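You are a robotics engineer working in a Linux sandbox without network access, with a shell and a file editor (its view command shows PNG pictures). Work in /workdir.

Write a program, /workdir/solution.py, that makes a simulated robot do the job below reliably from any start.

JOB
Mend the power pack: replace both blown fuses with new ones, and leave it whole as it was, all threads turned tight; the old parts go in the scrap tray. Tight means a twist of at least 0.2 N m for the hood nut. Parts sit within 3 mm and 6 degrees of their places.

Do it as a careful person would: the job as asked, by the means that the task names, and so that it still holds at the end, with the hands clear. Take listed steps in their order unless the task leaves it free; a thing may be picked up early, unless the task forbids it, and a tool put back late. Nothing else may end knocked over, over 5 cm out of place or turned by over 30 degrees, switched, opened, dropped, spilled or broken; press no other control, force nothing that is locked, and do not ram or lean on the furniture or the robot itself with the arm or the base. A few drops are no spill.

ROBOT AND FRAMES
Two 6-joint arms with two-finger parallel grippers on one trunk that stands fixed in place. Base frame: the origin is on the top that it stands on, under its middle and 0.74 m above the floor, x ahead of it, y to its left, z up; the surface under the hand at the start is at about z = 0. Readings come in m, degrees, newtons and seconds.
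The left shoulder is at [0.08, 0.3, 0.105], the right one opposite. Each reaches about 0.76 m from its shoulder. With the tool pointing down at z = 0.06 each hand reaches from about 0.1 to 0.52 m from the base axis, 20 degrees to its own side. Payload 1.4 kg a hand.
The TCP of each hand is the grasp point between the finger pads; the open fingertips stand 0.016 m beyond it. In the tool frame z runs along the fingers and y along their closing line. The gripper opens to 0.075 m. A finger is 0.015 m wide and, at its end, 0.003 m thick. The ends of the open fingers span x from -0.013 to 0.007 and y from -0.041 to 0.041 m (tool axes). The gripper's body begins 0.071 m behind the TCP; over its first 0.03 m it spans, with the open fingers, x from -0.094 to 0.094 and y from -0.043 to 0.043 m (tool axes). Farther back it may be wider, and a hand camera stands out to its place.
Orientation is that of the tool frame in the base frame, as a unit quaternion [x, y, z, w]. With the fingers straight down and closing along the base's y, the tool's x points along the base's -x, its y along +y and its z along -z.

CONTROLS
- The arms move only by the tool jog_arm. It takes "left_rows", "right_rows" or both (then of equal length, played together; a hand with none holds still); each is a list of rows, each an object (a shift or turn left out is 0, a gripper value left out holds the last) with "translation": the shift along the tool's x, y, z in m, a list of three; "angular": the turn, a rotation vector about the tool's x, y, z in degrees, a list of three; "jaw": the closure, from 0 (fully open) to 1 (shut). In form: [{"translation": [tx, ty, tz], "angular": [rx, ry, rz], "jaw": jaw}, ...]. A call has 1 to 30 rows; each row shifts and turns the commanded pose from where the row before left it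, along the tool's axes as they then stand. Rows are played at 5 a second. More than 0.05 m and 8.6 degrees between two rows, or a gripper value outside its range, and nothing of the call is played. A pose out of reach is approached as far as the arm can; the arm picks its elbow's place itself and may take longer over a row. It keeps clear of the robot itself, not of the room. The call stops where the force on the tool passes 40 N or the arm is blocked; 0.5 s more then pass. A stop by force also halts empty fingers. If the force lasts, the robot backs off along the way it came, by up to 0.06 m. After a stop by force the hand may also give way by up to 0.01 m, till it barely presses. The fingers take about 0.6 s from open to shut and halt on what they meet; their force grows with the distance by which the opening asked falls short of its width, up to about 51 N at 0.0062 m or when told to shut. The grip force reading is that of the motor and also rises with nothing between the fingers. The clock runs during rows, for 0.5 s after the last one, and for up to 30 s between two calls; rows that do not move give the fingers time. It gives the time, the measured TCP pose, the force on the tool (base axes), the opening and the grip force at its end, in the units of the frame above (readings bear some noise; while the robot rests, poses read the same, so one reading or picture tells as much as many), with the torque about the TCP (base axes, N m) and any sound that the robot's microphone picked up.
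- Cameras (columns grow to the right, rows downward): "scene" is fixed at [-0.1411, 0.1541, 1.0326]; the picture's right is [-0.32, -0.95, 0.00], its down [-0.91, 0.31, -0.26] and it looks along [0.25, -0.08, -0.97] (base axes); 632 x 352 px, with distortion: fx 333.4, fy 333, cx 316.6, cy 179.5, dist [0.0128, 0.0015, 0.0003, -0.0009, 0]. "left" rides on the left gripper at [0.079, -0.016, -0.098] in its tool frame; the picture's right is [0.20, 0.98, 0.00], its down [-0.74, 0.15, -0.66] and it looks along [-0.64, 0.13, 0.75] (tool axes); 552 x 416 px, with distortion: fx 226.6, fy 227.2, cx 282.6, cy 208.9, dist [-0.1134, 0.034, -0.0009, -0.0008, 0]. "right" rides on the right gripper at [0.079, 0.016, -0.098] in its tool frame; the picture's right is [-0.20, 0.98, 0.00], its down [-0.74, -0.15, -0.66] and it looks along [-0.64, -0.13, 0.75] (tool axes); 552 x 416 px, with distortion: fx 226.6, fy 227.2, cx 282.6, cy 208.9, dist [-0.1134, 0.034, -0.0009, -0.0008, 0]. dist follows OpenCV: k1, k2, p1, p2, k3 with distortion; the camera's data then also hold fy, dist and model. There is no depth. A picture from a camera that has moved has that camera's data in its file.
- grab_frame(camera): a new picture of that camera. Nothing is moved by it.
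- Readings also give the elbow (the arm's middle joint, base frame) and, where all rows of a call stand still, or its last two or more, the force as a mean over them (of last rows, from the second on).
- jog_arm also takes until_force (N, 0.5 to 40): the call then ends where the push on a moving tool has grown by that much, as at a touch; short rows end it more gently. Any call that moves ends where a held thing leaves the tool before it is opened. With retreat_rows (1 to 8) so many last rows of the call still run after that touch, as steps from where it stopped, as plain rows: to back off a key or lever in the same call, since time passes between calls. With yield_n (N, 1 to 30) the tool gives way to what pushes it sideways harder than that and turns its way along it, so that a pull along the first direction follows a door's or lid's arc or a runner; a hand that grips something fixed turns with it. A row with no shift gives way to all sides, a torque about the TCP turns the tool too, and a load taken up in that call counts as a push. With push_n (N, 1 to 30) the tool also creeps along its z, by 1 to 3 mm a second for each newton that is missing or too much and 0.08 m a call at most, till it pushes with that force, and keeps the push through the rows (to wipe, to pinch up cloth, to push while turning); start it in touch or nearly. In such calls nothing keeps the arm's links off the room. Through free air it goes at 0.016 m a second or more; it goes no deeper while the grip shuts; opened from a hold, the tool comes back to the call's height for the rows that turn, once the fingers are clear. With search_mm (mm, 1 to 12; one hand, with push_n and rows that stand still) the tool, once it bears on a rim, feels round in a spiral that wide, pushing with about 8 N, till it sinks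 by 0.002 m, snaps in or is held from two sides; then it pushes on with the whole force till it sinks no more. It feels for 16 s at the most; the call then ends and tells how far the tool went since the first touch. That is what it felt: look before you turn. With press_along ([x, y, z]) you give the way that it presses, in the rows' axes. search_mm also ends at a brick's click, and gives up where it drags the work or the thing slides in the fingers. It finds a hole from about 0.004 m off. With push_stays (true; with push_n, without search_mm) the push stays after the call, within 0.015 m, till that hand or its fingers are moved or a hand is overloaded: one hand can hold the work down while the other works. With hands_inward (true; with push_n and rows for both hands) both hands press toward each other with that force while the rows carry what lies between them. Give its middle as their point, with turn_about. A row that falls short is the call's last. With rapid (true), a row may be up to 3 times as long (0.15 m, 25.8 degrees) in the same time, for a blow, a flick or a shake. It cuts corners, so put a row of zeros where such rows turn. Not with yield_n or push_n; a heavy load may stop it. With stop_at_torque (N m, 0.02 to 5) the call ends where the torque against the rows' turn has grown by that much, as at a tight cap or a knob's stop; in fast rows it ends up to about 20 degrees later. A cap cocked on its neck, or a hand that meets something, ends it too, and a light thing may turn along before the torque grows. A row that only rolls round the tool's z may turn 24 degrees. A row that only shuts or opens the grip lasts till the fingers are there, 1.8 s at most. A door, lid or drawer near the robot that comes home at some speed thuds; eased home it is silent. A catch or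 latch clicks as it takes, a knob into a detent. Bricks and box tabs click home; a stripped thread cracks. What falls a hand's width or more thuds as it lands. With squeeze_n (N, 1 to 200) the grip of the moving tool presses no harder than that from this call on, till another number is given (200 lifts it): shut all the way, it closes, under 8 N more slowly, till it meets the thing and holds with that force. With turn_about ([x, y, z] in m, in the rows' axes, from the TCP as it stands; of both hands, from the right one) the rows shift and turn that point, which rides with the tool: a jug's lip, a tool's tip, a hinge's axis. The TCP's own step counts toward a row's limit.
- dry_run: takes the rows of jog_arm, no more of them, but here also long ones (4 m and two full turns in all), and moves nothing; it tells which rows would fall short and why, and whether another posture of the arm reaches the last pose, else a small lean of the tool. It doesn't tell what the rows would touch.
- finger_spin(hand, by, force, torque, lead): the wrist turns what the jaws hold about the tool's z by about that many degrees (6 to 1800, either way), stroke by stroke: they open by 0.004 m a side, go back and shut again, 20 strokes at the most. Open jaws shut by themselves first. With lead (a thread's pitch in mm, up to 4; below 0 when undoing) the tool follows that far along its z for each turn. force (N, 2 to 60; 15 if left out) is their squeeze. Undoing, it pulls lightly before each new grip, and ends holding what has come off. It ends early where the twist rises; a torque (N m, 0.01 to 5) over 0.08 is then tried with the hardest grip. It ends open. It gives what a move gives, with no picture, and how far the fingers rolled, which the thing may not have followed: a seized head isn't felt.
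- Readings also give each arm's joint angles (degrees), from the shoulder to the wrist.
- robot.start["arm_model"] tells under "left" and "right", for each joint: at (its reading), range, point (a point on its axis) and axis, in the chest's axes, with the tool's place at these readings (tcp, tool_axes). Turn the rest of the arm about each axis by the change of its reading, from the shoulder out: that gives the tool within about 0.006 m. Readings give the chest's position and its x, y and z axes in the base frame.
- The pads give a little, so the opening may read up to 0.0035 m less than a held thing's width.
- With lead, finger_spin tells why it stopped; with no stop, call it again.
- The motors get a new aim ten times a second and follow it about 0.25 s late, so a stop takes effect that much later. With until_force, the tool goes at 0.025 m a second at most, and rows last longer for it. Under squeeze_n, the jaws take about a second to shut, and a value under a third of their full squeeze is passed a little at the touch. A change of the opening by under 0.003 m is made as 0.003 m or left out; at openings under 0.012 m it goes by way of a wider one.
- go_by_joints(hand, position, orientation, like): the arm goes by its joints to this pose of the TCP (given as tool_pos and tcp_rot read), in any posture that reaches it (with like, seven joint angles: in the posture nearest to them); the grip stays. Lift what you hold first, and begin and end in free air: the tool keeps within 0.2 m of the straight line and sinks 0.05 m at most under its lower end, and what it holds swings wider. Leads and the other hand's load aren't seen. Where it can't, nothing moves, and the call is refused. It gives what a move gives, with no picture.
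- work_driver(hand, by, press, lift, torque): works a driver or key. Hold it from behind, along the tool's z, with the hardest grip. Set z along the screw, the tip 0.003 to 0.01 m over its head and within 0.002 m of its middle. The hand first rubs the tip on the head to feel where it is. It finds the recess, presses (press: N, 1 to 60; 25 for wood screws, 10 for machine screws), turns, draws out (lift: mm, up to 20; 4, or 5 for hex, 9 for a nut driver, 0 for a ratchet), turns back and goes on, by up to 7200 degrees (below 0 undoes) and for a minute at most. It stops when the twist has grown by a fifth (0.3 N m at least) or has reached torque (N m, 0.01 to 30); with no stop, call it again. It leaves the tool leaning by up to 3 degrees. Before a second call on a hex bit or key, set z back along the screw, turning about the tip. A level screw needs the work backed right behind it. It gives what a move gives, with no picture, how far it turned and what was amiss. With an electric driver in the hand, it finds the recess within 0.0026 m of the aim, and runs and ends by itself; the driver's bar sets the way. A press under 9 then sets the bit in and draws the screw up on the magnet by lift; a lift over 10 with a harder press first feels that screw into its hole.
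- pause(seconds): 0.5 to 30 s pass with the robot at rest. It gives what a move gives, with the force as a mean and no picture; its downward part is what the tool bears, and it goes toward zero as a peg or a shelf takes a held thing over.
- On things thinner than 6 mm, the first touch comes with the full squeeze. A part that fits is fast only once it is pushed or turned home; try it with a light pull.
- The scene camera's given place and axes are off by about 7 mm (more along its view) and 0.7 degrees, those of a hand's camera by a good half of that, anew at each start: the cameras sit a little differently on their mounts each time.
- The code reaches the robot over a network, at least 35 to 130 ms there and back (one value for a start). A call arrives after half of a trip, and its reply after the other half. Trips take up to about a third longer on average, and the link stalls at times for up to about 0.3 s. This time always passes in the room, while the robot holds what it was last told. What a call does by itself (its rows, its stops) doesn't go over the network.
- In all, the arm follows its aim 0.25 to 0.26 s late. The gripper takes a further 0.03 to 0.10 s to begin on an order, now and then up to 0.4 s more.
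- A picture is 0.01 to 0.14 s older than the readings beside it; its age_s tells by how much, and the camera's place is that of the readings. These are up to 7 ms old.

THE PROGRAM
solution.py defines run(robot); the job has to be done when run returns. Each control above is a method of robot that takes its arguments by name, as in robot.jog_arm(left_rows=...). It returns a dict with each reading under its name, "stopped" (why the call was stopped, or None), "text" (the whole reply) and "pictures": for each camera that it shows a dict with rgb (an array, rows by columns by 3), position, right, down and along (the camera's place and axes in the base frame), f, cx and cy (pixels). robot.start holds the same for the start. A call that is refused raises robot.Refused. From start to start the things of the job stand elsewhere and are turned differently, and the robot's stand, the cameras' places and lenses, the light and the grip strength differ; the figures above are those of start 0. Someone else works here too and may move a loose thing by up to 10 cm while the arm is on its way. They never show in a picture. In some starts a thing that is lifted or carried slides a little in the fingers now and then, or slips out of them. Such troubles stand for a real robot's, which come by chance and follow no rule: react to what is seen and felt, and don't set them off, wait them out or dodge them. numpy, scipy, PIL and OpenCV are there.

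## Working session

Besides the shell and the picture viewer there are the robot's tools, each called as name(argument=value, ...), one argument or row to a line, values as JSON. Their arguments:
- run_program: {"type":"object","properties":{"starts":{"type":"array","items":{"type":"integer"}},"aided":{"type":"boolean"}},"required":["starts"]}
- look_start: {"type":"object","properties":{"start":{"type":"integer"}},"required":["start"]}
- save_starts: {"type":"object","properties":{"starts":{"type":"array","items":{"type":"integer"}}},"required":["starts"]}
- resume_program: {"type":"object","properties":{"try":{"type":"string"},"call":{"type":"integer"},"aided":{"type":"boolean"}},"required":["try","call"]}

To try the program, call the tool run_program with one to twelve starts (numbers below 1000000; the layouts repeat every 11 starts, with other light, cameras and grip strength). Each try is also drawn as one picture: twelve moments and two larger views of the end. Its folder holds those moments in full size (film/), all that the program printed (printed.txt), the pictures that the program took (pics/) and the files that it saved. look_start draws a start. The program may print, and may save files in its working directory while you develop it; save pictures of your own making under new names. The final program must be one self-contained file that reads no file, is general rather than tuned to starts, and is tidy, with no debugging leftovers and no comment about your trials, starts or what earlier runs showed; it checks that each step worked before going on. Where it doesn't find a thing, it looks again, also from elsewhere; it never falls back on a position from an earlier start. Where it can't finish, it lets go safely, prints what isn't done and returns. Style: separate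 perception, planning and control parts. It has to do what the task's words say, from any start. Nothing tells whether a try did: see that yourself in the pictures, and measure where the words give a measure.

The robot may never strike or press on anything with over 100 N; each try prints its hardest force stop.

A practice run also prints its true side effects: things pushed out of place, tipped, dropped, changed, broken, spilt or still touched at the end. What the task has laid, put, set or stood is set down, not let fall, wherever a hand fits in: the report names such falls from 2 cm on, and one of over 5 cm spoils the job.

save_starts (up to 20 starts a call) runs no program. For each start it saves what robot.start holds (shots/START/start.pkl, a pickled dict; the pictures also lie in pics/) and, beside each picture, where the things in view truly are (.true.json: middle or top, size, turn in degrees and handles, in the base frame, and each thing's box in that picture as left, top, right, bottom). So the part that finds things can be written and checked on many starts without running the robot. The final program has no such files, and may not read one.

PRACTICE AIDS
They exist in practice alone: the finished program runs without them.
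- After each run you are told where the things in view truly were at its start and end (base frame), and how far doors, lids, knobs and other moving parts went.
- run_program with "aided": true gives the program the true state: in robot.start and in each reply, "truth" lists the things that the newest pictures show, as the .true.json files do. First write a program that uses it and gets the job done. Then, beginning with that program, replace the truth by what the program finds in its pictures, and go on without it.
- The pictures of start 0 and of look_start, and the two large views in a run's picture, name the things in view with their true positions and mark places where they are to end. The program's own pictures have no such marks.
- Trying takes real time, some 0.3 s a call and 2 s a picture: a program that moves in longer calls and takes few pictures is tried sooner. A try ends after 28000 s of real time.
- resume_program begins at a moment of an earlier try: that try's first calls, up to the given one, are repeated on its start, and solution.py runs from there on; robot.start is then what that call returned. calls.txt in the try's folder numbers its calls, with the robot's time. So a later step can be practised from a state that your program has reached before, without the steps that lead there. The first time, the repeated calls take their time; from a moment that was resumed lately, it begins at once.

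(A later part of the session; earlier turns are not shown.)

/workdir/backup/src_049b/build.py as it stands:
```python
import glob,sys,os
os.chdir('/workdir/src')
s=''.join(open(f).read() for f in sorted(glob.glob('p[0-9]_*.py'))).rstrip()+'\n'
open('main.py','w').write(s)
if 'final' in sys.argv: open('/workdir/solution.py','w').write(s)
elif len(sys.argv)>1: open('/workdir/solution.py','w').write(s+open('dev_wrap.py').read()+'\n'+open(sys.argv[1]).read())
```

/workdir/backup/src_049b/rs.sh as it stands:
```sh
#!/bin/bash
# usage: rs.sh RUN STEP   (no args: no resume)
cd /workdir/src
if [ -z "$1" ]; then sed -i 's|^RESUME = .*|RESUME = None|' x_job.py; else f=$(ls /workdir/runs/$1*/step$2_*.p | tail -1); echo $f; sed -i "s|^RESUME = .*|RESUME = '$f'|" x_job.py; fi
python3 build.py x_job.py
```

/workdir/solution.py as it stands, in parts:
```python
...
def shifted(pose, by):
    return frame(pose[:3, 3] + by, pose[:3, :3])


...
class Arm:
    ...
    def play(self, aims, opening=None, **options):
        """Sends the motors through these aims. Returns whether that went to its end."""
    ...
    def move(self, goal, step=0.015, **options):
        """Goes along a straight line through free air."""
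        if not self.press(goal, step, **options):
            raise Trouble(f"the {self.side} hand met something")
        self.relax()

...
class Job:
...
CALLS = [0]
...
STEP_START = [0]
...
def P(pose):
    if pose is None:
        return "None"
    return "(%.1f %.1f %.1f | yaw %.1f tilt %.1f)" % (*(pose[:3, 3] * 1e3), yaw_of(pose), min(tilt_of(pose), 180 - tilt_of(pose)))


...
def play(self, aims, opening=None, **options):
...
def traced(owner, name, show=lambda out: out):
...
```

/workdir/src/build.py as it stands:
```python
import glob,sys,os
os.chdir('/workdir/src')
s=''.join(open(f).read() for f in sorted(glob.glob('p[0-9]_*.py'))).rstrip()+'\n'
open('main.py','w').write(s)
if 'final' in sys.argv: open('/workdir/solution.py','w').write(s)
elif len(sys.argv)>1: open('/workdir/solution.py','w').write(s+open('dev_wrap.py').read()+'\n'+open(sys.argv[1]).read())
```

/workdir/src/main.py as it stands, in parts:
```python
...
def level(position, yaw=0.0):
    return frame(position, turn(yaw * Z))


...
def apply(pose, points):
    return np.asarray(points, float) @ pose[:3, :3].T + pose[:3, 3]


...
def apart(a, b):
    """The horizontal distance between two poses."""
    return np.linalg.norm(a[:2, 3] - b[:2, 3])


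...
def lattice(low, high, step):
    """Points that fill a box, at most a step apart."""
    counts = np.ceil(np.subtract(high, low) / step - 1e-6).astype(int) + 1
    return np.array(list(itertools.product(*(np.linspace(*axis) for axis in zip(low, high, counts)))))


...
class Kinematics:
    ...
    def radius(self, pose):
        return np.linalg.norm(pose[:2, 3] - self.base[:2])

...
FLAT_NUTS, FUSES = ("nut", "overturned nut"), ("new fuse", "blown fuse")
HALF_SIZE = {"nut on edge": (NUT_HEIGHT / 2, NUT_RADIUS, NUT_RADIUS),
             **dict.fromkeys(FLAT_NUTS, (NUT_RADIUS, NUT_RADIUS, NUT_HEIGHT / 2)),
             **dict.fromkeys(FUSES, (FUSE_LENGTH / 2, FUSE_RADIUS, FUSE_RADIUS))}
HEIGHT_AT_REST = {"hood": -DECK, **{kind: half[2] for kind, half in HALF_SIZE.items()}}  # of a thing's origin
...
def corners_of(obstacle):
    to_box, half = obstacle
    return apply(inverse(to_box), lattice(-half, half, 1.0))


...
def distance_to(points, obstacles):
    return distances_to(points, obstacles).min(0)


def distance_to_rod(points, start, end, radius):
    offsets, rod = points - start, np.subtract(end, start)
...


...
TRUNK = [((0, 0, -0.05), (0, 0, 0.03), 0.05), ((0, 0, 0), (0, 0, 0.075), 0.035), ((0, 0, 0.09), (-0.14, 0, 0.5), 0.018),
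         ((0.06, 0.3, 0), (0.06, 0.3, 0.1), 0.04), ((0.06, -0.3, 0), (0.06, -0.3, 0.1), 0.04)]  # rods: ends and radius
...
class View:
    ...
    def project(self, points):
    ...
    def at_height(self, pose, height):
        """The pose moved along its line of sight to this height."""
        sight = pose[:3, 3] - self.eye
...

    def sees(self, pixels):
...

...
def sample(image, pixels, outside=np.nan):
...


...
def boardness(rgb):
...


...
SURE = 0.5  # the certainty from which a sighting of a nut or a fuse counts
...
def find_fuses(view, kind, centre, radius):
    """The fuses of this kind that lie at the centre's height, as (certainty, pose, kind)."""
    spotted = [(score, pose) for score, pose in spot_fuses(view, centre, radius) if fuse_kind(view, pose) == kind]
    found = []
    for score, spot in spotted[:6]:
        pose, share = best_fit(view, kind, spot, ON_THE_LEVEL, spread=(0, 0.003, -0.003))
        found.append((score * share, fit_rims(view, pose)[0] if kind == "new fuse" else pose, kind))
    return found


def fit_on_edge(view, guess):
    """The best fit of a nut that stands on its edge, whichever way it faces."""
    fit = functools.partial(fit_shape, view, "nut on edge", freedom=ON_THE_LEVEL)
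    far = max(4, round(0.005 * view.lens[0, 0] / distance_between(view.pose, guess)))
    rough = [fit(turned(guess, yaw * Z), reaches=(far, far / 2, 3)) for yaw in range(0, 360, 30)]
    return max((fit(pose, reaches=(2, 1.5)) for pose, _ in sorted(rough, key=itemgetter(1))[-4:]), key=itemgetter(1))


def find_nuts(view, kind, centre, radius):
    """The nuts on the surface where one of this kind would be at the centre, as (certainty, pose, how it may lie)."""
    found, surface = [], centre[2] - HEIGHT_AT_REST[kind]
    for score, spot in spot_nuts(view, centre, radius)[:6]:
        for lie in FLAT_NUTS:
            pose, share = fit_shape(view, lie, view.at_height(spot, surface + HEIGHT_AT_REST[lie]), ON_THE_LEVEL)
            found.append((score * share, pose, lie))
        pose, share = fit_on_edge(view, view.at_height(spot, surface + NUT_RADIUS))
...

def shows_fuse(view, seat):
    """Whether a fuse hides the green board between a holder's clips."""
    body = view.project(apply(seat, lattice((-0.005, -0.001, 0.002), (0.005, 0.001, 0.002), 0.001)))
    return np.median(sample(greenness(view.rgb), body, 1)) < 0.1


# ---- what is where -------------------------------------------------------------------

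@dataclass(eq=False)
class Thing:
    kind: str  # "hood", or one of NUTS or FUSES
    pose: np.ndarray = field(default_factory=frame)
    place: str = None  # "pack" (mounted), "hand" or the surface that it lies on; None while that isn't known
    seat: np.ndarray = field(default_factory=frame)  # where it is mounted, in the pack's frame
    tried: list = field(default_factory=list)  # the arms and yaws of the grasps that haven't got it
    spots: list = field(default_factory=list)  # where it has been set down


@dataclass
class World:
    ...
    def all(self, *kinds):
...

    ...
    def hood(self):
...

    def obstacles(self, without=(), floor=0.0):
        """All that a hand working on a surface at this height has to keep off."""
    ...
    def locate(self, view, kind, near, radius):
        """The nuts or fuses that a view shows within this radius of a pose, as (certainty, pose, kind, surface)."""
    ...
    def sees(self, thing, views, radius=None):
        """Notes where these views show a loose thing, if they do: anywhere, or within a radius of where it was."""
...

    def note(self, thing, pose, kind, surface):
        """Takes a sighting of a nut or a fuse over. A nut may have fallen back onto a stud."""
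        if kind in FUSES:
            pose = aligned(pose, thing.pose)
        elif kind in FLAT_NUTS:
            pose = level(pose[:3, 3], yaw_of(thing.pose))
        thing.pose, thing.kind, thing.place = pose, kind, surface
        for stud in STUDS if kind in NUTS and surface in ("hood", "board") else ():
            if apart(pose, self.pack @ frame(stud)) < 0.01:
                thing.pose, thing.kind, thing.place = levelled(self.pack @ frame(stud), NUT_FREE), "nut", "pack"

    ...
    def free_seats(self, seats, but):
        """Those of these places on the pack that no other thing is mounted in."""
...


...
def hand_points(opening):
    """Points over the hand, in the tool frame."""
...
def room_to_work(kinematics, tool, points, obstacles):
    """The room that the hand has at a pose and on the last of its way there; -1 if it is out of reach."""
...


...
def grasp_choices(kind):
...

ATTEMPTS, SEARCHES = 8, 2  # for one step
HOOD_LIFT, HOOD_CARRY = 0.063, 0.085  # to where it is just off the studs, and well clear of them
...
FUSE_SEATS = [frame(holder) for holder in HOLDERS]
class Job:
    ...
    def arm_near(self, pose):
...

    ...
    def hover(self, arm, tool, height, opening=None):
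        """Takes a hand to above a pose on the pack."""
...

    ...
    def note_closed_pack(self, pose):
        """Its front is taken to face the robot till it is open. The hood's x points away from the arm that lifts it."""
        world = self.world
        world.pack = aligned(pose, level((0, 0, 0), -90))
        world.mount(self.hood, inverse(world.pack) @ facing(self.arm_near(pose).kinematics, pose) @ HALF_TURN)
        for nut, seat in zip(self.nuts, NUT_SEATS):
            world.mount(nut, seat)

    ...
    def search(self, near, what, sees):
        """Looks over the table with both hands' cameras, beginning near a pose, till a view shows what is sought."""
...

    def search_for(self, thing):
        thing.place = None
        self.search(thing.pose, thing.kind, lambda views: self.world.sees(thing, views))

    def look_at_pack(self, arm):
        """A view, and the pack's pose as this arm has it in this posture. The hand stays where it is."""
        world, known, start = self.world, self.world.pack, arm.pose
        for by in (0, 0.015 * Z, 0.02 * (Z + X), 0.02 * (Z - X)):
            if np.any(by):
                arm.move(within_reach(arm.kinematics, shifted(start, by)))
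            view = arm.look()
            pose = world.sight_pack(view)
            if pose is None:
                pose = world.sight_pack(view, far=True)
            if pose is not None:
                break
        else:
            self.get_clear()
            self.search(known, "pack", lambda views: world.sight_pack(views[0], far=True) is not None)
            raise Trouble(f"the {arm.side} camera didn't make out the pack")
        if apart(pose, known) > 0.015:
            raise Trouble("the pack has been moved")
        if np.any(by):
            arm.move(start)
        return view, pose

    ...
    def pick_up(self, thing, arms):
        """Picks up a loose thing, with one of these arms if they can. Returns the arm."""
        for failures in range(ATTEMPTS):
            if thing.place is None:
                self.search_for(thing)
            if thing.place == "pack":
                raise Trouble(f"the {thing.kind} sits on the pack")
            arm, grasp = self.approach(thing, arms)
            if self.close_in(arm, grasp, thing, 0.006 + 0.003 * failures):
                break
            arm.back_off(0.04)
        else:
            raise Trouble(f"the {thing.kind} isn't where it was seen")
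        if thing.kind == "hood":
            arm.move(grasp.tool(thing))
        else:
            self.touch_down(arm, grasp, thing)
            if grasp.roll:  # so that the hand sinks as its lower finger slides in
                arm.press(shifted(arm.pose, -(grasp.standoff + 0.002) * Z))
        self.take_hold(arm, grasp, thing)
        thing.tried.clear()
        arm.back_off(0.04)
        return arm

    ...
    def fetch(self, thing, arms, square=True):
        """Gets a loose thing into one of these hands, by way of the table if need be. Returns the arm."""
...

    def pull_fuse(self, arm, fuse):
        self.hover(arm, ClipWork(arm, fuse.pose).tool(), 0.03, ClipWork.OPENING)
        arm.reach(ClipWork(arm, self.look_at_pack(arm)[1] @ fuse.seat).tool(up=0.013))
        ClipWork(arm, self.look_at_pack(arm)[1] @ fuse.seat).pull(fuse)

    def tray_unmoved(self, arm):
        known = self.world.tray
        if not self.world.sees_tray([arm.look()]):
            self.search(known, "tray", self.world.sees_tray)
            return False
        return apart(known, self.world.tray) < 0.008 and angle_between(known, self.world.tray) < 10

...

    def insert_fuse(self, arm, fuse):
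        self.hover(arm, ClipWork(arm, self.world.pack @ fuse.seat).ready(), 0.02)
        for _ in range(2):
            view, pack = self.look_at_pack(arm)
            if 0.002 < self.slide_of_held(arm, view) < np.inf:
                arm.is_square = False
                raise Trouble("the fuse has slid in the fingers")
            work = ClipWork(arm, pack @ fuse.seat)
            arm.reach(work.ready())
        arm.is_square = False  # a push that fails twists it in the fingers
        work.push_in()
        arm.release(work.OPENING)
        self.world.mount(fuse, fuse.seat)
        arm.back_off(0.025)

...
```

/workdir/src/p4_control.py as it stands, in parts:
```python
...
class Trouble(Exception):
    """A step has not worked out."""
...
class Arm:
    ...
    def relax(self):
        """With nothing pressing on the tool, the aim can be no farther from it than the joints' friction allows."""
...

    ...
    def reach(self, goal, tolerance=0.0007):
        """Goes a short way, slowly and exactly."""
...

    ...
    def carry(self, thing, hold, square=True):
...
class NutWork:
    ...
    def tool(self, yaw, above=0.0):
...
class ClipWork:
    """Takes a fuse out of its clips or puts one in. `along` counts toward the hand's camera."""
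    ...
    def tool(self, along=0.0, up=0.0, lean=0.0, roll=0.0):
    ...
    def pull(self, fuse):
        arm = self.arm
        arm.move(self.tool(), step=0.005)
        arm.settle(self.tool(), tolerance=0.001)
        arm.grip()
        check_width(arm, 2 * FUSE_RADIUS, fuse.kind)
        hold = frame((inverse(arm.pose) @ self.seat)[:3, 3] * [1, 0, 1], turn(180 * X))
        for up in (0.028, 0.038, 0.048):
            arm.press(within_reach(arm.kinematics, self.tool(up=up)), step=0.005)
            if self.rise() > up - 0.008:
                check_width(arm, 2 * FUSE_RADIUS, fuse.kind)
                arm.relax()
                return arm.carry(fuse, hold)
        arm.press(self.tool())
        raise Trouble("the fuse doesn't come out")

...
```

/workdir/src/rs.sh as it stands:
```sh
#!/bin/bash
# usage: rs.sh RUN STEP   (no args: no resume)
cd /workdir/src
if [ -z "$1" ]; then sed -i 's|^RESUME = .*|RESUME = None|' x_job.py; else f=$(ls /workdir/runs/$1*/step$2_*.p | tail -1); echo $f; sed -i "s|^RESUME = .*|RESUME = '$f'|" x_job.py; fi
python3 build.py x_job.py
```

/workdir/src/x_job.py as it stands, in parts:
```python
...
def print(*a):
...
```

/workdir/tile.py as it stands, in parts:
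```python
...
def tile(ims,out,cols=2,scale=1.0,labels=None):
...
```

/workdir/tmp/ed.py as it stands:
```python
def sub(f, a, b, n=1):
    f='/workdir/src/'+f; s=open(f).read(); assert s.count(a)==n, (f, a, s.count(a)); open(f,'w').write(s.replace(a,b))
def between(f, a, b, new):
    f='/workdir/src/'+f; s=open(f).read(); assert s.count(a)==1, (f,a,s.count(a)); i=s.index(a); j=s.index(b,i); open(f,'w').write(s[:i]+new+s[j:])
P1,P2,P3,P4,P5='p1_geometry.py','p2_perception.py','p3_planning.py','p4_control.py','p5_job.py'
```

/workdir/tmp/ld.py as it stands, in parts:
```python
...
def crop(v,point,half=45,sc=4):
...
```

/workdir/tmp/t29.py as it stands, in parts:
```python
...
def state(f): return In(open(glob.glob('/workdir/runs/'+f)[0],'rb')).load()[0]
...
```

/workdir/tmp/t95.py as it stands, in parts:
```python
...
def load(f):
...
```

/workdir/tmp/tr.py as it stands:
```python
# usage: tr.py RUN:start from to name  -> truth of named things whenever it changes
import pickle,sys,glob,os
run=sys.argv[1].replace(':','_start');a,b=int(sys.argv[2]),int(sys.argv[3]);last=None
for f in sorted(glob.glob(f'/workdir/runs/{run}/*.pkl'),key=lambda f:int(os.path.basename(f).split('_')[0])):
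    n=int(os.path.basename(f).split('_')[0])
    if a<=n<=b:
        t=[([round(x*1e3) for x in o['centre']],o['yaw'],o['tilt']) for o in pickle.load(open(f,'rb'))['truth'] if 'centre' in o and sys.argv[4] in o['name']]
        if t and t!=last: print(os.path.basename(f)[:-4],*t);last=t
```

```bash
cd /workdir/tmp; cat > t126.py <<'E'
from t29 import *
ims=[]
for n in ('248','270','323'):
    v=load(glob.glob(f'/workdir/runs/053_start71/{n}_l_look_at_pack.pkl')[0]);print([(t['name'],t['centre']) for t in v.truth if 'fuse' in t['name']])
    ims.append(crop(v,(0.107,-0.06,0.0615),100,2)[0])
tile(ims,'a.png',3,1)
E
python3 t126.py; cd ..; python3 tmp/lg.py 053:71 215 340 'settle<|dry:|look \d|TRUTH|slide_of|detour|play<' | cut -c1-200 | head -50
```

```text
[]
[]
[]
 touch -> -0.4
 sees nut True table (277.1 -162.9 7.0 y 179.8 t0.0)
 time None
===== 5 take the hood off call 220
 find_hood -> (149.3 -65.8 0.2 y -87.4 t0.1)
 find_hood -> (148.7 -58.1 0.4 y 92.5 t0.1)
 find_hood -> (149.1 -64.5 79.8 y 92.4 t1.3)
 touch -> -0.5
 find_hood -> (297.2 -357.0 -46.9 y -59.9 t0.5)
 sees hood True table (297.2 -357.0 -46.0 y -59.9 t0.0)
 find_board -> (148.0 -58.2 -0.5 y -87.3 t0.1)
 time None
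===== 6 put the first blown fuse in the tray call 243
 find_board -> (147.5 -58.3 0.5 y -87.6 t0.3)
 find_board -> (145.9 -58.6 0.6 y -87.8 t0.3)
 fit_shape tray moved [-2.8 -0.6  0. ] 0.69
 sees_tray -> True
 touch -> -0.4
 sees blown fuse True tray (185.0 188.0 9.0 y 92.6 t0.0)
 time None
===== 7 put the second blown fuse in the tray call 267
 find_board -> (145.8 -58.5 0.5 y -87.8 t0.3)
 find_board -> (146.7 -57.7 1.1 y -87.6 t0.2)
 fit_shape tray moved [-2.1 -2.9  0. ] 0.40
 sees_tray -> True
 touch -> -0.7
 sees blown fuse True tray (192.0 141.2 9.0 y -178.8 t0.0)
 time None
===== 8 fit the first new fuse call 290
 approach -> ('left', Grasp(width=0.01, gap=0.007, yaw=0, lean=0, roll=0, offset=0))
 sees new fuse True table (-14.9 192.8 5.0 y -73.9 t0.0)
 sees new fuse True table (-15.3 192.2 5.0 y -74.1 t0.0)
 sees new fuse True table (-15.5 192.9 5.0 y -74.5 t0.0)
 touch -> 2.2
 best_fit new fuse moved [-0.7  0.  -0. ] 1
 find_board -> (147.9 -58.4 0.4 y -87.4 t0.2)
 best_fit new fuse moved [ 0.6 -0. 0. ] 1
 find_board -> (146.3 -58.5 -0.1 y -87.5 t0.1)
 best_fit new fuse moved [-0.4  0.  -0. ] 1
 clip along 0.3 lateral -0.8 rise 5.3
 clip along 1.1 lateral -0.7 rise 5.7
 clip along 2.1 lateral -0.6 rise 3.7
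 clip along 0.3 lateral -0.4 rise -1.1
 clip along 0.3 lateral 0.8 rise -0.6
 push_in -> None
 find_board -> (147.3 -57.6 1.0 y -87.6 t0.3)
 time None
===== 9 fit the second new fuse call 323
 approach -> ('left', Grasp(width=0.01, gap=0.007, yaw=0, lean=0, roll=0, offset=0))
 sees new fuse True table (107.2 92.3 5.0 y -15.4 t0.0)
```

View /workdir/tmp/a.png

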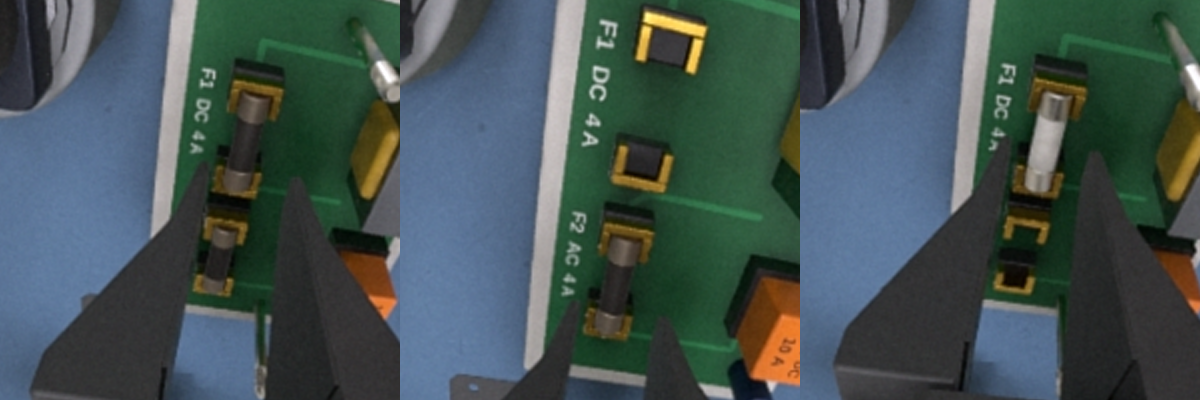

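```bash
cd /workdir; cat > tmp/e4.py <<'E'
from ed import *
between(P2,'def shows_fuse(view, seat):','\n\n# ---- what is where','''def shows_fuse(view, seat):
    """Whether a fuse hides the green board between a holder's clips."""
    body = view.project(apply(seat, lattice((-0.009, -0.001, 0.002), (0.009, 0.001, 0.002), 0.001)))
    return sample(boardness(view.rgb), body, 1).mean() < 0.1
''')
sub(P2,'''    place: str = None  # "pack" (mounted), "hand" or the surface that it lies on; None while that isn't known
''','''    place: str = None  # "pack" (mounted), "hand" or what it lies on; None while that isn't known
''')
sub(P2,'''    spots: list = field(default_factory=list)  # where it has been set down
''','''    spots: list = field(default_factory=list)  # where it has been set down
    hints: list = field(default_factory=list)  # the sightings of a search, however doubtful
''')
between(P2,'''        found = []
        for view in views:
            region = (thing.pose''','''    def note(self''','''        found = []
        for view in views:
            region = (thing.pose, radius) if radius else (view.pose, 0.28)
            for certainty, pose, kind, surface in self.locate(view, thing.kind, *region):
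                if all(apart(view.at_height(pose, other[2, 3]), other) > 0.014 for other in others):
                    thing.hints.append((certainty, pose, kind, surface))
                    expected = thing.place is not None and apart(pose, thing.pose) < 0.006
                    if certainty + 0.23 * (expected and kind == thing.kind) > SURE:
                        found.append((certainty + 0.3 * expected + 0.08 * (kind == thing.kind), pose, kind, surface))
        if found:
            self.note(thing, *max(found, key=itemgetter(0))[1:])
        return bool(found)

    def follow_hints(self, thing):
        """Takes a thing that no view was sure of to be where the doubtful sightings agree most."""
        def backing(hint):
            return hint[0] + sum(other[0] ** 2 for other in thing.hints if apart(other[1], hint[1]) < 0.015)

        if thing.hints:
            self.note(thing, *max(thing.hints, key=backing)[1:])

''')
sub(P5,'ATTEMPTS, SEARCHES = 8, 2','ATTEMPTS, SEARCHES = 8, 3')
between(P5,'''    def search_for(self, thing):''','''    def look_at_pack''','''    def search_for(self, thing):
        world = self.world
        thing.place, thing.hints = None, []
        for seat in world.free_seats(FUSE_SEATS, thing) if thing.kind in FUSES and self.hood.place != "pack" else ():
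            if apart(thing.pose, world.pack @ seat) < 0.06 and self.holder_is_filled(seat):
                thing.seat, thing.pose, thing.place = seat, world.pack @ seat, "clips"
                return
        try:
            self.search(thing.pose, thing.kind, lambda views: world.sees(thing, views))
        except NotFound:
            world.follow_hints(thing)
            raise

    def holder_is_filled(self, seat, arm=None):
        """Looks at a holder from above, or with this arm from where it is."""
        if arm is None:
            arm = self.arm_near(self.world.pack @ seat)
            self.hover(arm, ClipWork(arm, self.world.pack @ seat).tool(), 0.03, ClipWork.OPENING)
        view, pack = self.look_at_pack(arm)
        return shows_fuse(view, pack @ seat)

''')
sub(P5,'''            if thing.place == "pack":
                raise Trouble(f"the {thing.kind} sits on the pack")
''','''            if thing.place == "pack":
                raise Trouble(f"the {thing.kind} sits on the pack")
            if thing.place == "clips":
                return self.pull_fuse(arms[0], thing)
''')
between(P5,'''    def pull_fuse(self, arm, fuse):''','''    def tray_unmoved''','''    def pull_fuse(self, arm, fuse):
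        """Takes a fuse out of its clips, or off their tops. Returns the arm."""
        self.hover(arm, ClipWork(arm, fuse.pose).tool(), 0.03, ClipWork.OPENING)
        arm.reach(ClipWork(arm, self.look_at_pack(arm)[1] @ fuse.seat).tool(up=0.013))
        ClipWork(arm, self.look_at_pack(arm)[1] @ fuse.seat).pull(fuse)
        return arm

''')
between(P5,'''        world = self.world
        if fuse.place != "pack":
            arm = self.fetch(fuse, self.arms)''','''    def insert_fuse''','''        world, arm = self.world, None
        if fuse.place != "pack":
            arm = self.fetch(fuse, self.arms)
            seats = world.free_seats(FUSE_SEATS, fuse)
            fuse.seat = min(seats, key=lambda seat: arm.kinematics.radius(world.pack @ seat))
            self.insert_fuse(arm, fuse)
        if not self.holder_is_filled(fuse.seat, arm):
            fuse.place = None
            raise Trouble("the new fuse isn't in its holder")

''')
sub(P4,'''                arm.relax()
                return arm.carry(fuse, hold)''','''                arm.relax()
                return arm.carry(fuse, hold, square=False)''')
E
PYTHONPATH=/workdir/tmp python3 tmp/e4.py; cd src; python3 build.py; grep -n "def pull" -A20 p4_control.py | head -5; cat ../tmp/t114.py
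```

```text
321:    def pull(self, fuse):
322-        arm = self.arm
323-        arm.move(self.tool(), step=0.005)
324-        arm.settle(self.tool(), tolerance=0.001)
325-        arm.grip()
from t29 import *
from multiprocessing import Pool
def px(p): return (int((0.6-p[1])/0.003),int((0.5-p[0])/0.003))
def one(s):
    job=state('049_start%d/step3_*'%s);w=job.world;out=[]
    lifter=job.arm_near(w.pack).kinematics
    im=bgr(w.table.rgb.transpose(1,0,2)[::-1,::-1])
    for nut in job.nuts:
        t=time.process_time()
        arm=job.arm_near(nut.pose);work=NutWork(arm,nut,nut.pose[:3,3]+0.006*Z)
        start=work.tool(work.high,0.028);arm.read=arm.kinematics.read_pose(start);arm.carry(nut,work.hold)
        keep=[part for _,pose in table_places(w,job.hood,lifter,lifter)[:1] for part in boxes_of(Thing('hood',pose))]
        tool=plan_set_downs(w,arm.kinematics,nut,arm.hold,0.038,table_places(w,nut,arm.kinematics,arm.kinematics,keep))[0]
        goal=backed_off(arm.kinematics,tool,0.05)
        points=np.vstack([hand_points(0.04),apply(arm.hold,underside(arm.held))]);obst=[TABLE]+w.obstacles(without=[arm.held])
        for room in (ROOM,ROOM/2,ROOM/5):
            way=next(WayFinder(arm.kinematics,arm.pose,goal,points,obst,room).ways(True),None)
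            if way: break
        cv2.polylines(im,[np.array([px((p@arm.hold)[:3,3]) for p in [start]+way])],False,(0,255,255),1)
        nut.pose,nut.place,arm.held=tool@arm.hold,'table',None
        c=min(plan_grasps(w,nut,[arm.kinematics]),key=lambda p:p[0])
        out.append('%s room %.0f n%d top %.0f grasp %.0f %.1fs'%(P(nut.pose)[:-10],room*1e3,len(way),max(p[2,3] for p in way)*1e3,c[0],time.process_time()-t))
    job.hood.pose=table_places(w,job.hood,lifter,lifter)[0][1]
    for o in [TABLE]+w.obstacles():
        c=corners_of(o);cv2.polylines(im,[cv2.convexHull(np.array([px(p) for p in c]))],True,(255,255,255),1)
    for n in job.nuts: cv2.circle(im,px(n.pose[:3,3]),6,(0,0,255),2)
    print(s%11,*out)
    return im
with Pool(2) as p: ims=p.map(one,range(55,66))
tile(ims,'a.png',4,1,[str(i) for i in range(11)])
```

```bash
cd /workdir/src; cat > x_clip.py <<'E'
exec(open('/workdir/src/x_job.py').read())
_sd, _pi = Job.set_down, ClipWork.push_in


def fall(arm, up):
    thing = arm.held
    thing.dropped = 1
    arm.move(shifted(arm.pose, up * Z))
    thing.place = arm.held = None
    arm.play([arm.aim], arm.opening + 0.008)
    arm.robot.pause(seconds=1)
    STEP_START[0] = CALLS[0]
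    raise Trouble(f"LET FALL {thing.kind} at {P(thing.pose)}")


def set_down(self, arm, *a, **k):
    if arm.held.kind == "blown fuse" and not getattr(arm.held, "dropped", 0):
        fall(arm, 0.0 if arm.held is self.blown[0] else 0.02)
    return _sd(self, arm, *a, **k)


def push_in(self):
    if not getattr(self.arm.held, "dropped", 0):
        fall(self.arm, 0.0 if not FELL else 0.02) if FELL.append(1) or True else None
    return _pi(self)


FELL = []
Job.set_down, ClipWork.push_in = set_down, push_in
_ls = load_state


def load_state(*a):
    out = _ls(*a)
    for t in out[0].world.things:
        t.hints = []
    return out


traced(Job, "holder_is_filled")
LAST = 9
E
cat build.py; ./rs.sh 053_start74 6; python3 build.py x_clip.py; grep -n "RESUME =" ../solution.py
```

```text
import glob,sys,os
os.chdir('/workdir/src')
s=''.join(open(f).read() for f in sorted(glob.glob('p[0-9]_*.py'))).rstrip()+'\n'
open('main.py','w').write(s)
if 'final' in sys.argv: open('/workdir/solution.py','w').write(s)
elif len(sys.argv)>1: open('/workdir/solution.py','w').write(s+open('dev_wrap.py').read()+'\n'+open(sys.argv[1]).read())
/workdir/runs/053_start74/step6_217.p
```

```bash
cd /workdir/src; cat dev_wrap.py | head -90; tail -5 ../solution.py | head -3; grep -n "^RESUME" x_job.py
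```

```text
# ---------------------------------------------------------------- development wrapper
import glob, os, pickle, time, traceback
np.set_printoptions(precision=4, suppress=True, linewidth=200)
CALLS = [0]
TRUTH = [None]
STEP_START = [0]


def log(*a):
    with open("log.txt", "a") as f:
        f.write(" ".join(map(str, a)) + "\n")


def P(pose):
    if pose is None:
        return "None"
    return "(%.1f %.1f %.1f | yaw %.1f tilt %.1f)" % (*(pose[:3, 3] * 1e3), yaw_of(pose), min(tilt_of(pose), 180 - tilt_of(pose)))


class Proxy:
    def __init__(self, robot):
        self._r = robot
        self.start, self.Refused = robot.start, robot.Refused
        TRUTH[0] = robot.start.get("truth")

    def __getattr__(self, name):
        def call(**kw):
            r = getattr(self._r, name)(**kw)
            CALLS[0] += 1
            STEP_START[0] += name == "dry_run"
            if CALLS[0] > STEP_START[0] + 260:
                raise RuntimeError("too many calls in this step")
            self.last = r
            if r.get("truth") is not None:
                TRUTH[0] = r["truth"]
            if name == "dry_run" and "fall short" in r["text"]:
                log("   dry:", r["text"][:110])
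            return r
        return call


_play, _look = Arm.play, Arm.look


def play(self, aims, opening=None, **options):
    import sys
    names, f = [], sys._getframe(1)
    while f is not None and len(names) < 4:
        if not f.f_code.co_name.startswith(("<", "_wrapped")):
            names.append(f.f_code.co_name)
        f = f.f_back
    try:
        return _play(self, aims, opening, **options)
    finally:
        r, s = self.robot.last, self.side
        f1 = lambda v: " ".join("%.1f" % x for x in v)
        p = self.pose
        log(f"#{CALLS[0]} {s[0]} {'<'.join(names[:3])} {len(aims)} ({f1(p[:3, 3] * 1e3)} y{wrapped(yaw_of(p) - 180):.0f} t{180 - tilt_of(p):.1f}) lag", f1((aims[-1][:3, 3] - self.read[:3, 3]) * 1e3),
            "/ %.1f" % turn_between(self.read, aims[-1])[2], "Fz", r[s + "_force"][2], "Tz", r[s + "_ft_torque"][2], "w%.1f g%.0f" % (self.opening * 1e3, r[s + "_grasp_force"]),
            r["stopped"] or "", r.get("heard", ""))


def look(self):
    import sys
    view = _look(self)
    r = self.robot.last
    tag = sys._getframe(1).f_code.co_name
    view.truth, view.name = r.get("truth"), f"{CALLS[0]:03d}_{self.side[0]}_{tag}"
    pickle.dump({"pic": r["pictures"][self.side], "truth": r.get("truth"), "side": self.side, "read": self.read, "mount": self.mount,
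                 "offsets": self.kinematics.offsets.copy(), "opening": self.opening, "tint": self.tint, "pose": self.pose,
                 "held": None if self.held is None else self.held.kind, "hold": self.hold}, open(view.name + ".pkl", "wb"))
    log("   look", view.name)
    return view


Arm.play, Arm.look = play, look


def traced(owner, name, show=lambda out: out):
    inner = owner[name] if isinstance(owner, dict) else getattr(owner, name)

    def _wrapped(*a, **k):
        t = time.process_time()
        out = inner(*a, **k)
        log(f"   {name} ->", show(out), "%.2fs" % (time.process_time() - t))
        return out
    if isinstance(owner, dict):
        owner[name] = _wrapped
    return out


10:RESUME = '/workdir/runs/053_start74/step6_217.p'
```

resume_program(
  try="053_start74",
  call=217,
  aided=true,
)

```text
start 74: the program ran to its end; ended at 867 s after 345 calls; force stops 0; side effects: none; picture: runs/054_start74/film.png
truly, at the start (base frame, m): power pack hood middle [0.135, -0.06, 0.082], turned -90.0 degrees; new fuse middle [0.249, -0.067, 0.005], turned 140.0 degrees; new fuse middle [-0.037, 0.131, 0.005], turned -71.0 degrees; hood nut middle [0.135, 0.012, 0.097], turned -90.0 degrees; hood nut middle [0.135, -0.132, 0.097], turned -90.0 degrees; scrap tray top [0.19, 0.155, 0.004], turned -90.0 degrees; scrap tray middle [0.19, 0.155, 0.011], turned -90.0 degrees; power pack leaflet middle [0.427, -0.035, 0.133], turned -89.0 degrees; power pack chassis middle [0.135, -0.06, 0.051], turned -90.0 degrees; nail brush middle [0.46, 0.62, 0.137], turned -10.0 degrees; fuse rest middle [0.065, 0.145, 0.011], turned -90.0 degrees; cross screwdriver middle [0.62, 0.64, 0.135], turned -70.0 degrees
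truly, at the end (base frame, m): power pack hood middle [0.275, -0.393, 0.036], turned -179.0 degrees; orange relay middle [0.169, -0.09, 0.067], turned -90.0 degrees; new fuse middle [0.107, -0.089, 0.061], turned -90.0 degrees; new fuse middle [0.107, -0.031, 0.061], turned 90.0 degrees; hood nut middle [0.265, 0.022, 0.007], turned -134.0 degrees; hood nut middle [0.226, -0.217, 0.007], turned -51.0 degrees; power pack chassis middle [0.135, -0.06, 0.051], turned -90.0 degrees; fuse rest middle [0.065, 0.145, 0.011], turned -90.0 degrees; scrap tray middle [0.19, 0.155, 0.011], turned -90.0 degrees; power pack leaflet middle [0.427, -0.035, 0.133], turned -89.0 degrees
#235 Trying to put the first blown fuse in the tray: LET FALL blown fuse at (105.9 -30.5 89.2 | yaw 88.6 tilt 0.2).
#280 Trying to put the second blown fuse in the tray: LET FALL blown fuse at (104.6 -86.0 110.1 | yaw 88.6 tilt 0.2).
#384 Trying to fit the first new fuse: LET FALL new fuse at (105.6 -30.5 93.4 | yaw 88.7 tilt 8.9).
#496 Trying to fit the second new fuse: LET FALL new fuse at (104.7 -85.1 92.2 | yaw -91.4 tilt 8.9).
```

```bash
cd /workdir; python3 tmp/lg.py 054:74 217 600 'settle<|dry:|look \d|TRUTH|slide_of|detour|play<|clip al|find_board|best_fit' | cut -c1-170 | head -70; python3 tmp/tr.py 054:74 217 600 "n fuse" | cut -c1-150; python3 tmp/tr.py 054:74 380 600 "new fuse" | cut -c1-150
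```

```text
#219 r go<withdraw<try_to_go 14 (254.1 -352.5 162.4 y-15 t0.4) lag -0.9 0.7 -2.4 / -0.1 Fz -0.6 Tz 0.05 w75.0 g0
#221 l go<hover 21 (107.0 -25.7 105.2 y-91 t0.6) lag 0.5 -0.7 -3.2 / -0.0 Fz 1.6 Tz -0.02 w23.3 g0
#223 l move 3 (106.0 -27.8 88.0 y-91 t0.6) lag -0.3 -0.1 -2.3 / 0.1 Fz 0.7 Tz 0.01 w23.3 g0
#229 l move 3 (105.3 -27.6 76.2 y-91 t0.3) lag -0.6 -0.1 -2.5 / 0.0 Fz 0.6 Tz 0.01 w23.3 g0
#231 l grip<pull<pull_fuse 1 (104.8 -27.0 73.4 y-91 t0.2) lag -0.5 -0.6 -0.7 / 0.0 Fz 0.9 Tz -0.02 w8.8 g56
#232 l pull 6 (105.2 -28.3 99.2 y-91 t0.3) lag -0.6 0.7 2.5 / -0.0 Fz -1.2 Tz -0.02 w8.8 g56  pop
#233 l move 1 (105.9 -28.9 99.5 y-91 t0.2) lag -0.7 0.6 -0.3 / -0.0 Fz -1.7 Tz 0.01 w8.8 g56
#234 l fall<set_down<scrap_fuse 1 (105.6 -29.0 99.6 y-91 t0.2) lag -0.4 0.7 -0.4 / -0.0 Fz -0.7 Tz -0.02 w16.7 g0
 PRINT Trying to put the first blown fuse in the tray: LET FALL blown fuse at (105.9 -30.5 89.2 y 88.6 t0.2).
#236 l stop_pressing<get_clear<attempt 1 (106.5 -29.3 100.7 y-91 t0.2) lag -0.9 0.3 -1.1 / -0.2 Fz -0.4 Tz 0.03 w16.7 g0
#237 l move 8 (106.5 -30.2 159.5 y-91 t3.8) lag -0.0 0.9 0.5 / -0.1 Fz -0.5 Tz 0.03 w16.7 g0
#238 r stop_pressing<get_clear<attempt 1 (254.8 -352.9 163.4 y-15 t0.5) lag -0.7 0.4 -1.1 / 0.0 Fz -3.0 Tz -0.05 w75.0 g0
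#240 l go<withdraw<try_to_go 20 (253.3 351.8 161.1 y15 t0.2) lag -0.1 0.0 -1.1 / 0.2 Fz -2.2 Tz -0.02 w16.7 g0
#242 r go<hover 16 (105.3 -27.5 104.0 y89 t0.6) lag -0.4 -2.2 -2.0 / 0.0 Fz 1.3 Tz -0.01 w24.0 g0
 holder_is_filled -> True
#245 r go<withdraw<try_to_go 18 (253.2 -352.9 160.6 y-15 t0.4) lag 0.0 1.1 -0.6 / -0.1 Fz -1.3 Tz 0.06 w24.0 g0
#247 l go<hover 22 (107.1 -27.0 105.9 y-91 t0.3) lag -0.5 -0.2 -3.9 / 0.0 Fz 0.1 Tz 0.02 w23.8 g0
#249 l move 3 (106.7 -28.4 87.7 y-91 t0.2) lag -0.8 0.7 -1.5 / 0.0 Fz 0.5 Tz 0.0 w23.8 g0
#253 l move 3 (105.0 -27.4 71.8 y-91 t0.3) lag -0.5 0.2 2.0 / -0.0 Fz 0.3 Tz 0.01 w23.8 g0
#255 l grip<pull<pull_fuse 1 (104.7 -27.3 72.6 y-92 t0.4) lag -0.6 0.2 1.8 / 0.1 Fz 1.3 Tz 0.01 w8.8 g56
#256 l pull 6 (105.2 -26.2 98.5 y-92 t0.4) lag -0.7 -1.0 3.3 / 0.2 Fz -0.4 Tz 0.0 w8.8 g56
#258 l go<set_down 14 (185.0 183.2 70.2 y-91 t0.0) lag -1.2 2.0 -0.6 / 0.2 Fz 0.9 Tz -0.02 w8.8 g56
 fit_shape tray moved [-2.  -0.7  0. ] 0.59
 sees_tray -> True
#260 l move 3 (185.3 184.8 34.2 y-91 t0.2) lag -1.5 0.3 -2.6 / 0.2 Fz 0.6 Tz 0.0 w8.8 g56
#261 l touch 3 (185.5 184.5 24.2 y-91 t0.2) lag -1.7 0.7 -1.7 / 0.2 Fz 0.7 Tz 0.02 w8.8 g55
#262 l touch 2 (184.7 185.1 19.2 y-91 t0.0) lag -0.9 0.0 -1.6 / 0.2 Fz -0.1 Tz 0.01 w8.8 g57
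#263 l touch 2 (184.5 184.7 17.9 y-91 t0.2) lag -0.7 0.4 -5.3 / 0.4 Fz 4.4 Tz 0.0 w8.8 g56
#264 l stop_pressing<touch<set_down 1 (184.5 184.9 18.3 y-91 t0.1) lag 0.0 -0.2 -0.4 / 0.0 Fz 0.1 Tz -0.01 w8.8 g56
 touch -> -1.3
#265 l set_down 1 (183.8 186.0 19.0 y-91 t0.2) lag 0.8 -1.1 1.3 / -0.2 Fz -1.2 Tz 0.0 w8.8 g56
#266 l release<set_down<set_down 1 (184.1 185.1 20.4 y-91 t0.2) lag 0.5 -0.3 -0.1 / -0.2 Fz -0.4 Tz -0.04 w20.7 g0
#267 l move 6 (183.3 186.2 69.2 y-91 t0.6) lag 0.9 -1.3 1.3 / 0.0 Fz -1.5 Tz -0.03 w20.7 g0
 sees blown fuse True tray (183.3 184.4 9.0 y 88.6 t0.0)
 time None
===== 7 put the second blown fuse in the tray call 268
#270 l go<hover 14 (103.8 -85.5 104.9 y-91 t0.4) lag -0.6 0.2 -2.8 / -0.0 Fz 0.3 Tz -0.02 w23.8 g0
#272 l move 3 (104.1 -85.7 87.1 y-91 t0.2) lag 1.2 0.0 0.2 / 0.0 Fz 1.0 Tz -0.01 w23.8 g0
#275 l move 3 (104.8 -84.4 73.6 y-91 t0.1) lag 0.7 -0.9 0.8 / 0.1 Fz 0.8 Tz 0.0 w23.8 g0
#276 l grip<pull<pull_fuse 1 (105.3 -84.3 73.1 y-91 t0.2) lag 0.2 -1.0 1.3 / 0.1 Fz 0.8 Tz 0.03 w8.8 g56
#277 l pull 6 (105.0 -85.2 99.2 y-91 t0.2) lag 0.5 -0.1 3.3 / 0.2 Fz -0.3 Tz -0.03 w8.8 g56  pop
#278 l move 2 (104.7 -84.0 119.4 y-91 t0.2) lag 0.4 -1.2 -0.2 / -0.0 Fz -1.1 Tz 0.03 w8.8 g56
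#279 l fall<set_down<scrap_fuse 1 (105.2 -84.8 119.9 y-91 t0.3) lag -0.2 -0.4 -0.7 / -0.0 Fz -0.9 Tz -0.02 w16.7 g0
 PRINT Trying to put the second blown fuse in the tray: LET FALL blown fuse at (104.6 -86.0 110.1 y 88.6 t0.2).
#281 l stop_pressing<get_clear<attempt 1 (104.8 -84.4 120.3 y-91 t0.2) lag 0.4 -0.4 -0.4 / 0.0 Fz -0.5 Tz 0.02 w16.7 g0
#282 l move 6 (104.2 -83.1 160.2 y-92 t11.8) lag 0.7 -1.3 -0.1 / -0.1 Fz 1.1 Tz -0.04 w16.7 g0
#283 r stop_pressing<get_clear<attempt 1 (252.2 -353.3 160.6 y-15 t0.4) lag 0.9 0.4 0.0 / 0.1 Fz -0.2 Tz -0.03 w24.0 g0
#285 l go<withdraw<try_to_go 23 (253.7 352.4 162.0 y15 t0.4) lag -0.5 -0.7 -2.0 / 0.1 Fz 2.5 Tz 0.02 w16.7 g0
#287 r go<hover 18 (105.7 -30.2 105.5 y89 t0.4) lag 1.4 0.8 -3.4 / 0.1 Fz 1.3 Tz 0.02 w24.0 g0
 holder_is_filled -> False
#290 r go<hover 2 (102.5 -87.5 101.0 y89 t0.6) lag 1.9 0.8 1.2 / 0.3 Fz 0.8 Tz -0.02 w24.0 g0
 holder_is_filled -> True
#293 r go<withdraw<try_to_go 16 (252.1 -353.0 159.9 y-15 t0.2) lag 1.0 1.3 0.1 / -0.2 Fz 1.7 Tz 0.04 w24.0 g0
#295 l go<hover 25 (105.4 -83.0 104.5 y-91 t0.2) lag -0.6 -2.0 -2.4 / 0.0 Fz -1.2 Tz 0.01 w23.8 g0
#297 l move 3 (105.5 -85.4 89.1 y-91 t0.2) lag 0.4 -0.1 -2.2 / 0.0 Fz 0.5 Tz 0.01 w23.8 g0
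#300 l move 3 (105.9 -86.0 75.3 y-91 t0.3) lag -0.4 0.6 -0.9 / -0.1 Fz 2.5 Tz -0.03 w23.8 g0
#301 l grip<pull<pull_fuse 1 (105.1 -86.0 75.3 y-91 t0.2) lag 0.4 0.6 -0.9 / -0.1 Fz 2.0 Tz 0.01 w8.8 g56
#302 l pull 6 (105.2 -85.2 100.7 y-91 t0.3) lag 0.3 -0.0 1.7 / -0.1 Fz -0.8 Tz -0.03 w8.8 g56
#304 l go<set_down 15 (186.4 136.2 68.9 y-1 t0.4) lag -1.0 0.9 1.6 / 0.2 Fz 0.4 Tz -0.06 w8.8 g56
 fit_shape tray moved [-1.8 -3.8  0. ] 0.42
 sees_tray -> True
#306 l move 3 (185.0 136.8 32.5 y-1 t0.2) lag 0.5 0.3 -0.1 / 0.1 Fz 1.3 Tz 0.01 w8.8 g56
#307 l touch 3 (186.3 135.7 24.1 y-1 t0.2) lag -0.9 1.4 -0.7 / 0.1 Fz 0.8 Tz 0.01 w8.8 g56
#308 l touch 2 (186.3 135.8 19.6 y-1 t0.3) lag -0.8 1.2 -1.1 / 0.1 Fz 0.7 Tz -0.02 w8.8 g56
#309 l touch 2 (185.8 136.5 17.3 y-1 t0.3) lag -0.3 0.6 -3.9 / 0.1 Fz 3.7 Tz -0.01 w8.8 g56
#310 l touch 2 (185.7 136.4 17.0 y-1 t0.2) lag -0.2 0.6 -8.6 / 0.1 Fz 7.2 Tz 0.01 w8.8 g56
#311 l stop_pressing<touch<set_down 1 (185.8 136.7 17.5 y-1 t0.2) lag -0.1 -0.4 -0.5 / 0.0 Fz -0.2 Tz 0.04 w8.8 g56
 touch -> -3.0
#312 l set_down 1 (184.8 136.7 18.3 y-1 t0.2) lag 1.1 0.1 1.2 / 0.1 Fz -1.1 Tz -0.04 w8.8 g56
#313 l release<set_down<set_down 1 (185.5 136.7 19.1 y-1 t0.2) lag 0.4 0.0 0.4 / 0.1 Fz 0.0 Tz 0.01 w20.7 g0
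222_l_look_at_pack ([107, -31, 61], -90.0, 0) ([107, -89, 61], -90.0, 0)
243_r_look_at_pack ([107, -33, 67], -90.0, 3) ([107, -89, 61], -90.0, 0)
259_l_tray_unmoved ([188, 177, 68], -90.0, 4) ([107, -89, 61], -90.0, 0)
268_l_set_down ([188, 180, 9], -90.0, 1) ([107, -89, 61], -90.0, 0)
288_r_look_at_pack ([107, -89, 66], -90.0, 2)
305_l_tray_unmoved ([188, 180, 9], -90.0, 1) ([193, 134, 64], 0.0, 3)
315_l_set_down ([188, 180, 9], -90.0, 1) ([193, 134, 9], 0.0, 0)
322_l_close_in ([193, 134, 9], 0.0, 0)
358_l_set_down ([188, 180, 9], -90.0, 1) ([193, 134, 9], 0.0, 0)
364_l_close_in ([193, 134, 9], 0.0, 0)
373_l_take_hold ([188, 180, 9], -90.0, 1) ([193, 134, 9], 0.0, 0)
377_l_look_at_pack ([193, 134, 9], 0.0, 0)
526_l_set_down ([188, 180, 9], -90.0, 1)
380_l_look_at_pack ([249, -67, 5], 140.0, 0) ([107, -33, 75], 90.0, 9)
392_r_look_at_pack ([249, -67, 5], 140.0, 0) ([107, -33, 67], 89.0, 3)
415_l_set_down ([249, -67, 5], 140.0, 0) ([332, 240, 5], -149.0, 0)
442_l_take_hold ([249, -67, 5], 140.0, 0) ([333, 240, 5], -146.0, 4)
446_l_look_at_pack ([249, -67, 5], 140.0, 0) ([108, -33, 95], 90.0, 9)
449_l_look_at_pack ([249, -67, 5], 140.0, 0) ([108, -33, 74], 90.0, 9)
460_l_look_at_pack ([249, -67, 5], 140.0, 0) ([107, -31, 61], 90.0, 2)
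484_r_take_hold ([249, -67, 5], 140.0, 2) ([107, -31, 61], 90.0, 2)
488_r_look_at_pack ([108, -88, 97], -90.0, 10) ([107, -31, 61], 90.0, 2)
491_r_look_at_pack ([107, -88, 75], -90.0, 9) ([107, -31, 61], 90.0, 2)
502_r_look_at_pack ([107, -89, 67], -90.0, 7) ([107, -31, 61], 90.0, 2)
526_l_set_down ([85, 77, 5], 1.0, 3) ([107, -31, 61], 90.0, 2)
542_l_take_hold ([85, 77, 5], 1.0, 8) ([107, -31, 61], 90.0, 2)
546_l_look_at_pack ([108, -88, 95], -90.0, 13) ([107, -31, 61], 90.0, 2)
549_l_look_at_pack ([107, -90, 75], -90.0, 13) ([107, -31, 61], 90.0, 2)
562_l_look_at_pack ([107, -89, 61], -90.0, 9) ([107, -31, 61], 90.0, 2)
```

```bash
cd /workdir/tmp; cat > t127.py <<'E'
from t29 import *
from multiprocessing import Pool
job=state('053_start68/step3_*');w=job.world
for t in w.things: t.hints=[]
K=[a.kinematics for a in job.arms]
def px(p): return (int((0.45-p[1])/0.001),int((0.45-p[0])/0.001))
def one(a):
    kind,x,y,yaw=a
    t=Thing(kind,level((x,y,HEIGHT_AT_REST[kind]),yaw))
    ob=w.obstacles(without=[job.nuts[1]])
    pts=apply(t.pose,lattice(-np.array(HALF_SIZE[kind])*[0.8,0.8,0],np.array(HALF_SIZE[kind])*[0.8,0.8,0],0.01))
    if distance_to(pts,ob).min()<0 or min(distance_to_rod(pts,*r).min() for r in TRUNK)<0: return None
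    gs=grasp_choices(kind)
    best=np.inf
    for k in sorted(K,key=lambda k:k.radius(t.pose)):
        for g in gs:
            r=room_to_work(k,g.tool(t),hand_points(g.opening),ob)
            if r>0.001: return 2
            if r>-0.004: best=1
    return 1 if best==1 else 0
ims=[]
for kind,yaw in (('nut',0),('nut on edge',20)):
    grid=[(kind,x,y,yaw) for x in np.arange(-0.08,0.36,0.02) for y in np.arange(-0.42,0.42,0.02)]
    with Pool(2) as p: R=p.map(one,grid,8)
    im=np.full((560,900,3),255,np.uint8)
    for o in w.obstacles():
        c=corners_of(o);cv2.polylines(im,[cv2.convexHull(np.array([px(p) for p in c]))],True,(0,0,0),1)
    for (k,x,y,_),r in zip(grid,R):
        if r is not None: cv2.circle(im,px((x,y)),6,[(0,0,255),(0,200,255),(0,180,0)][r],-1)
    ims.append(im)
tile(ims,'a.png',1,0.8)
E
time python3 t127.py
```

```text
real	0m44.516s
user	1m20.222s
sys	0m6.839s
```

View /workdir/tmp/a.png

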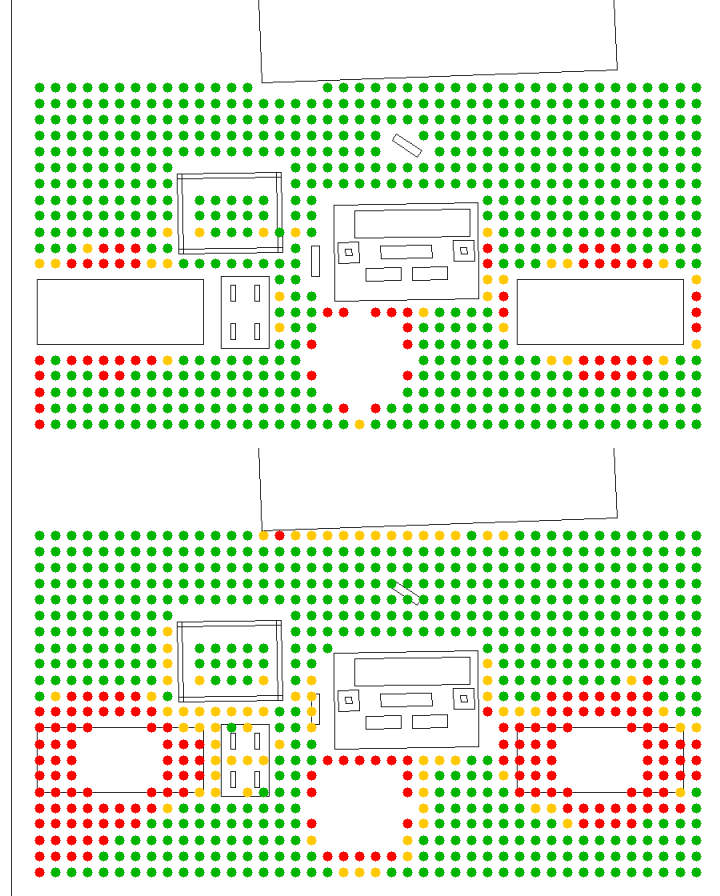

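```bash
cd /workdir/src; ./rs.sh; python3 build.py final; python3 /workdir/tmp/unused.py; awk 'length>120' main.py; python3 -m pyflakes main.py 2>&1 | head; wc -l ../solution.py; rm -rf ../backup/src_055; cp -r /workdir/src ../backup/src_055; df -h /workdir | tail -1
```

```text
unused: ['run']
attrs []
undefined set()
python3.13: No module named pyflakes
2373 ../solution.py
/dev/vda        252G   13G   69G  16% /
```

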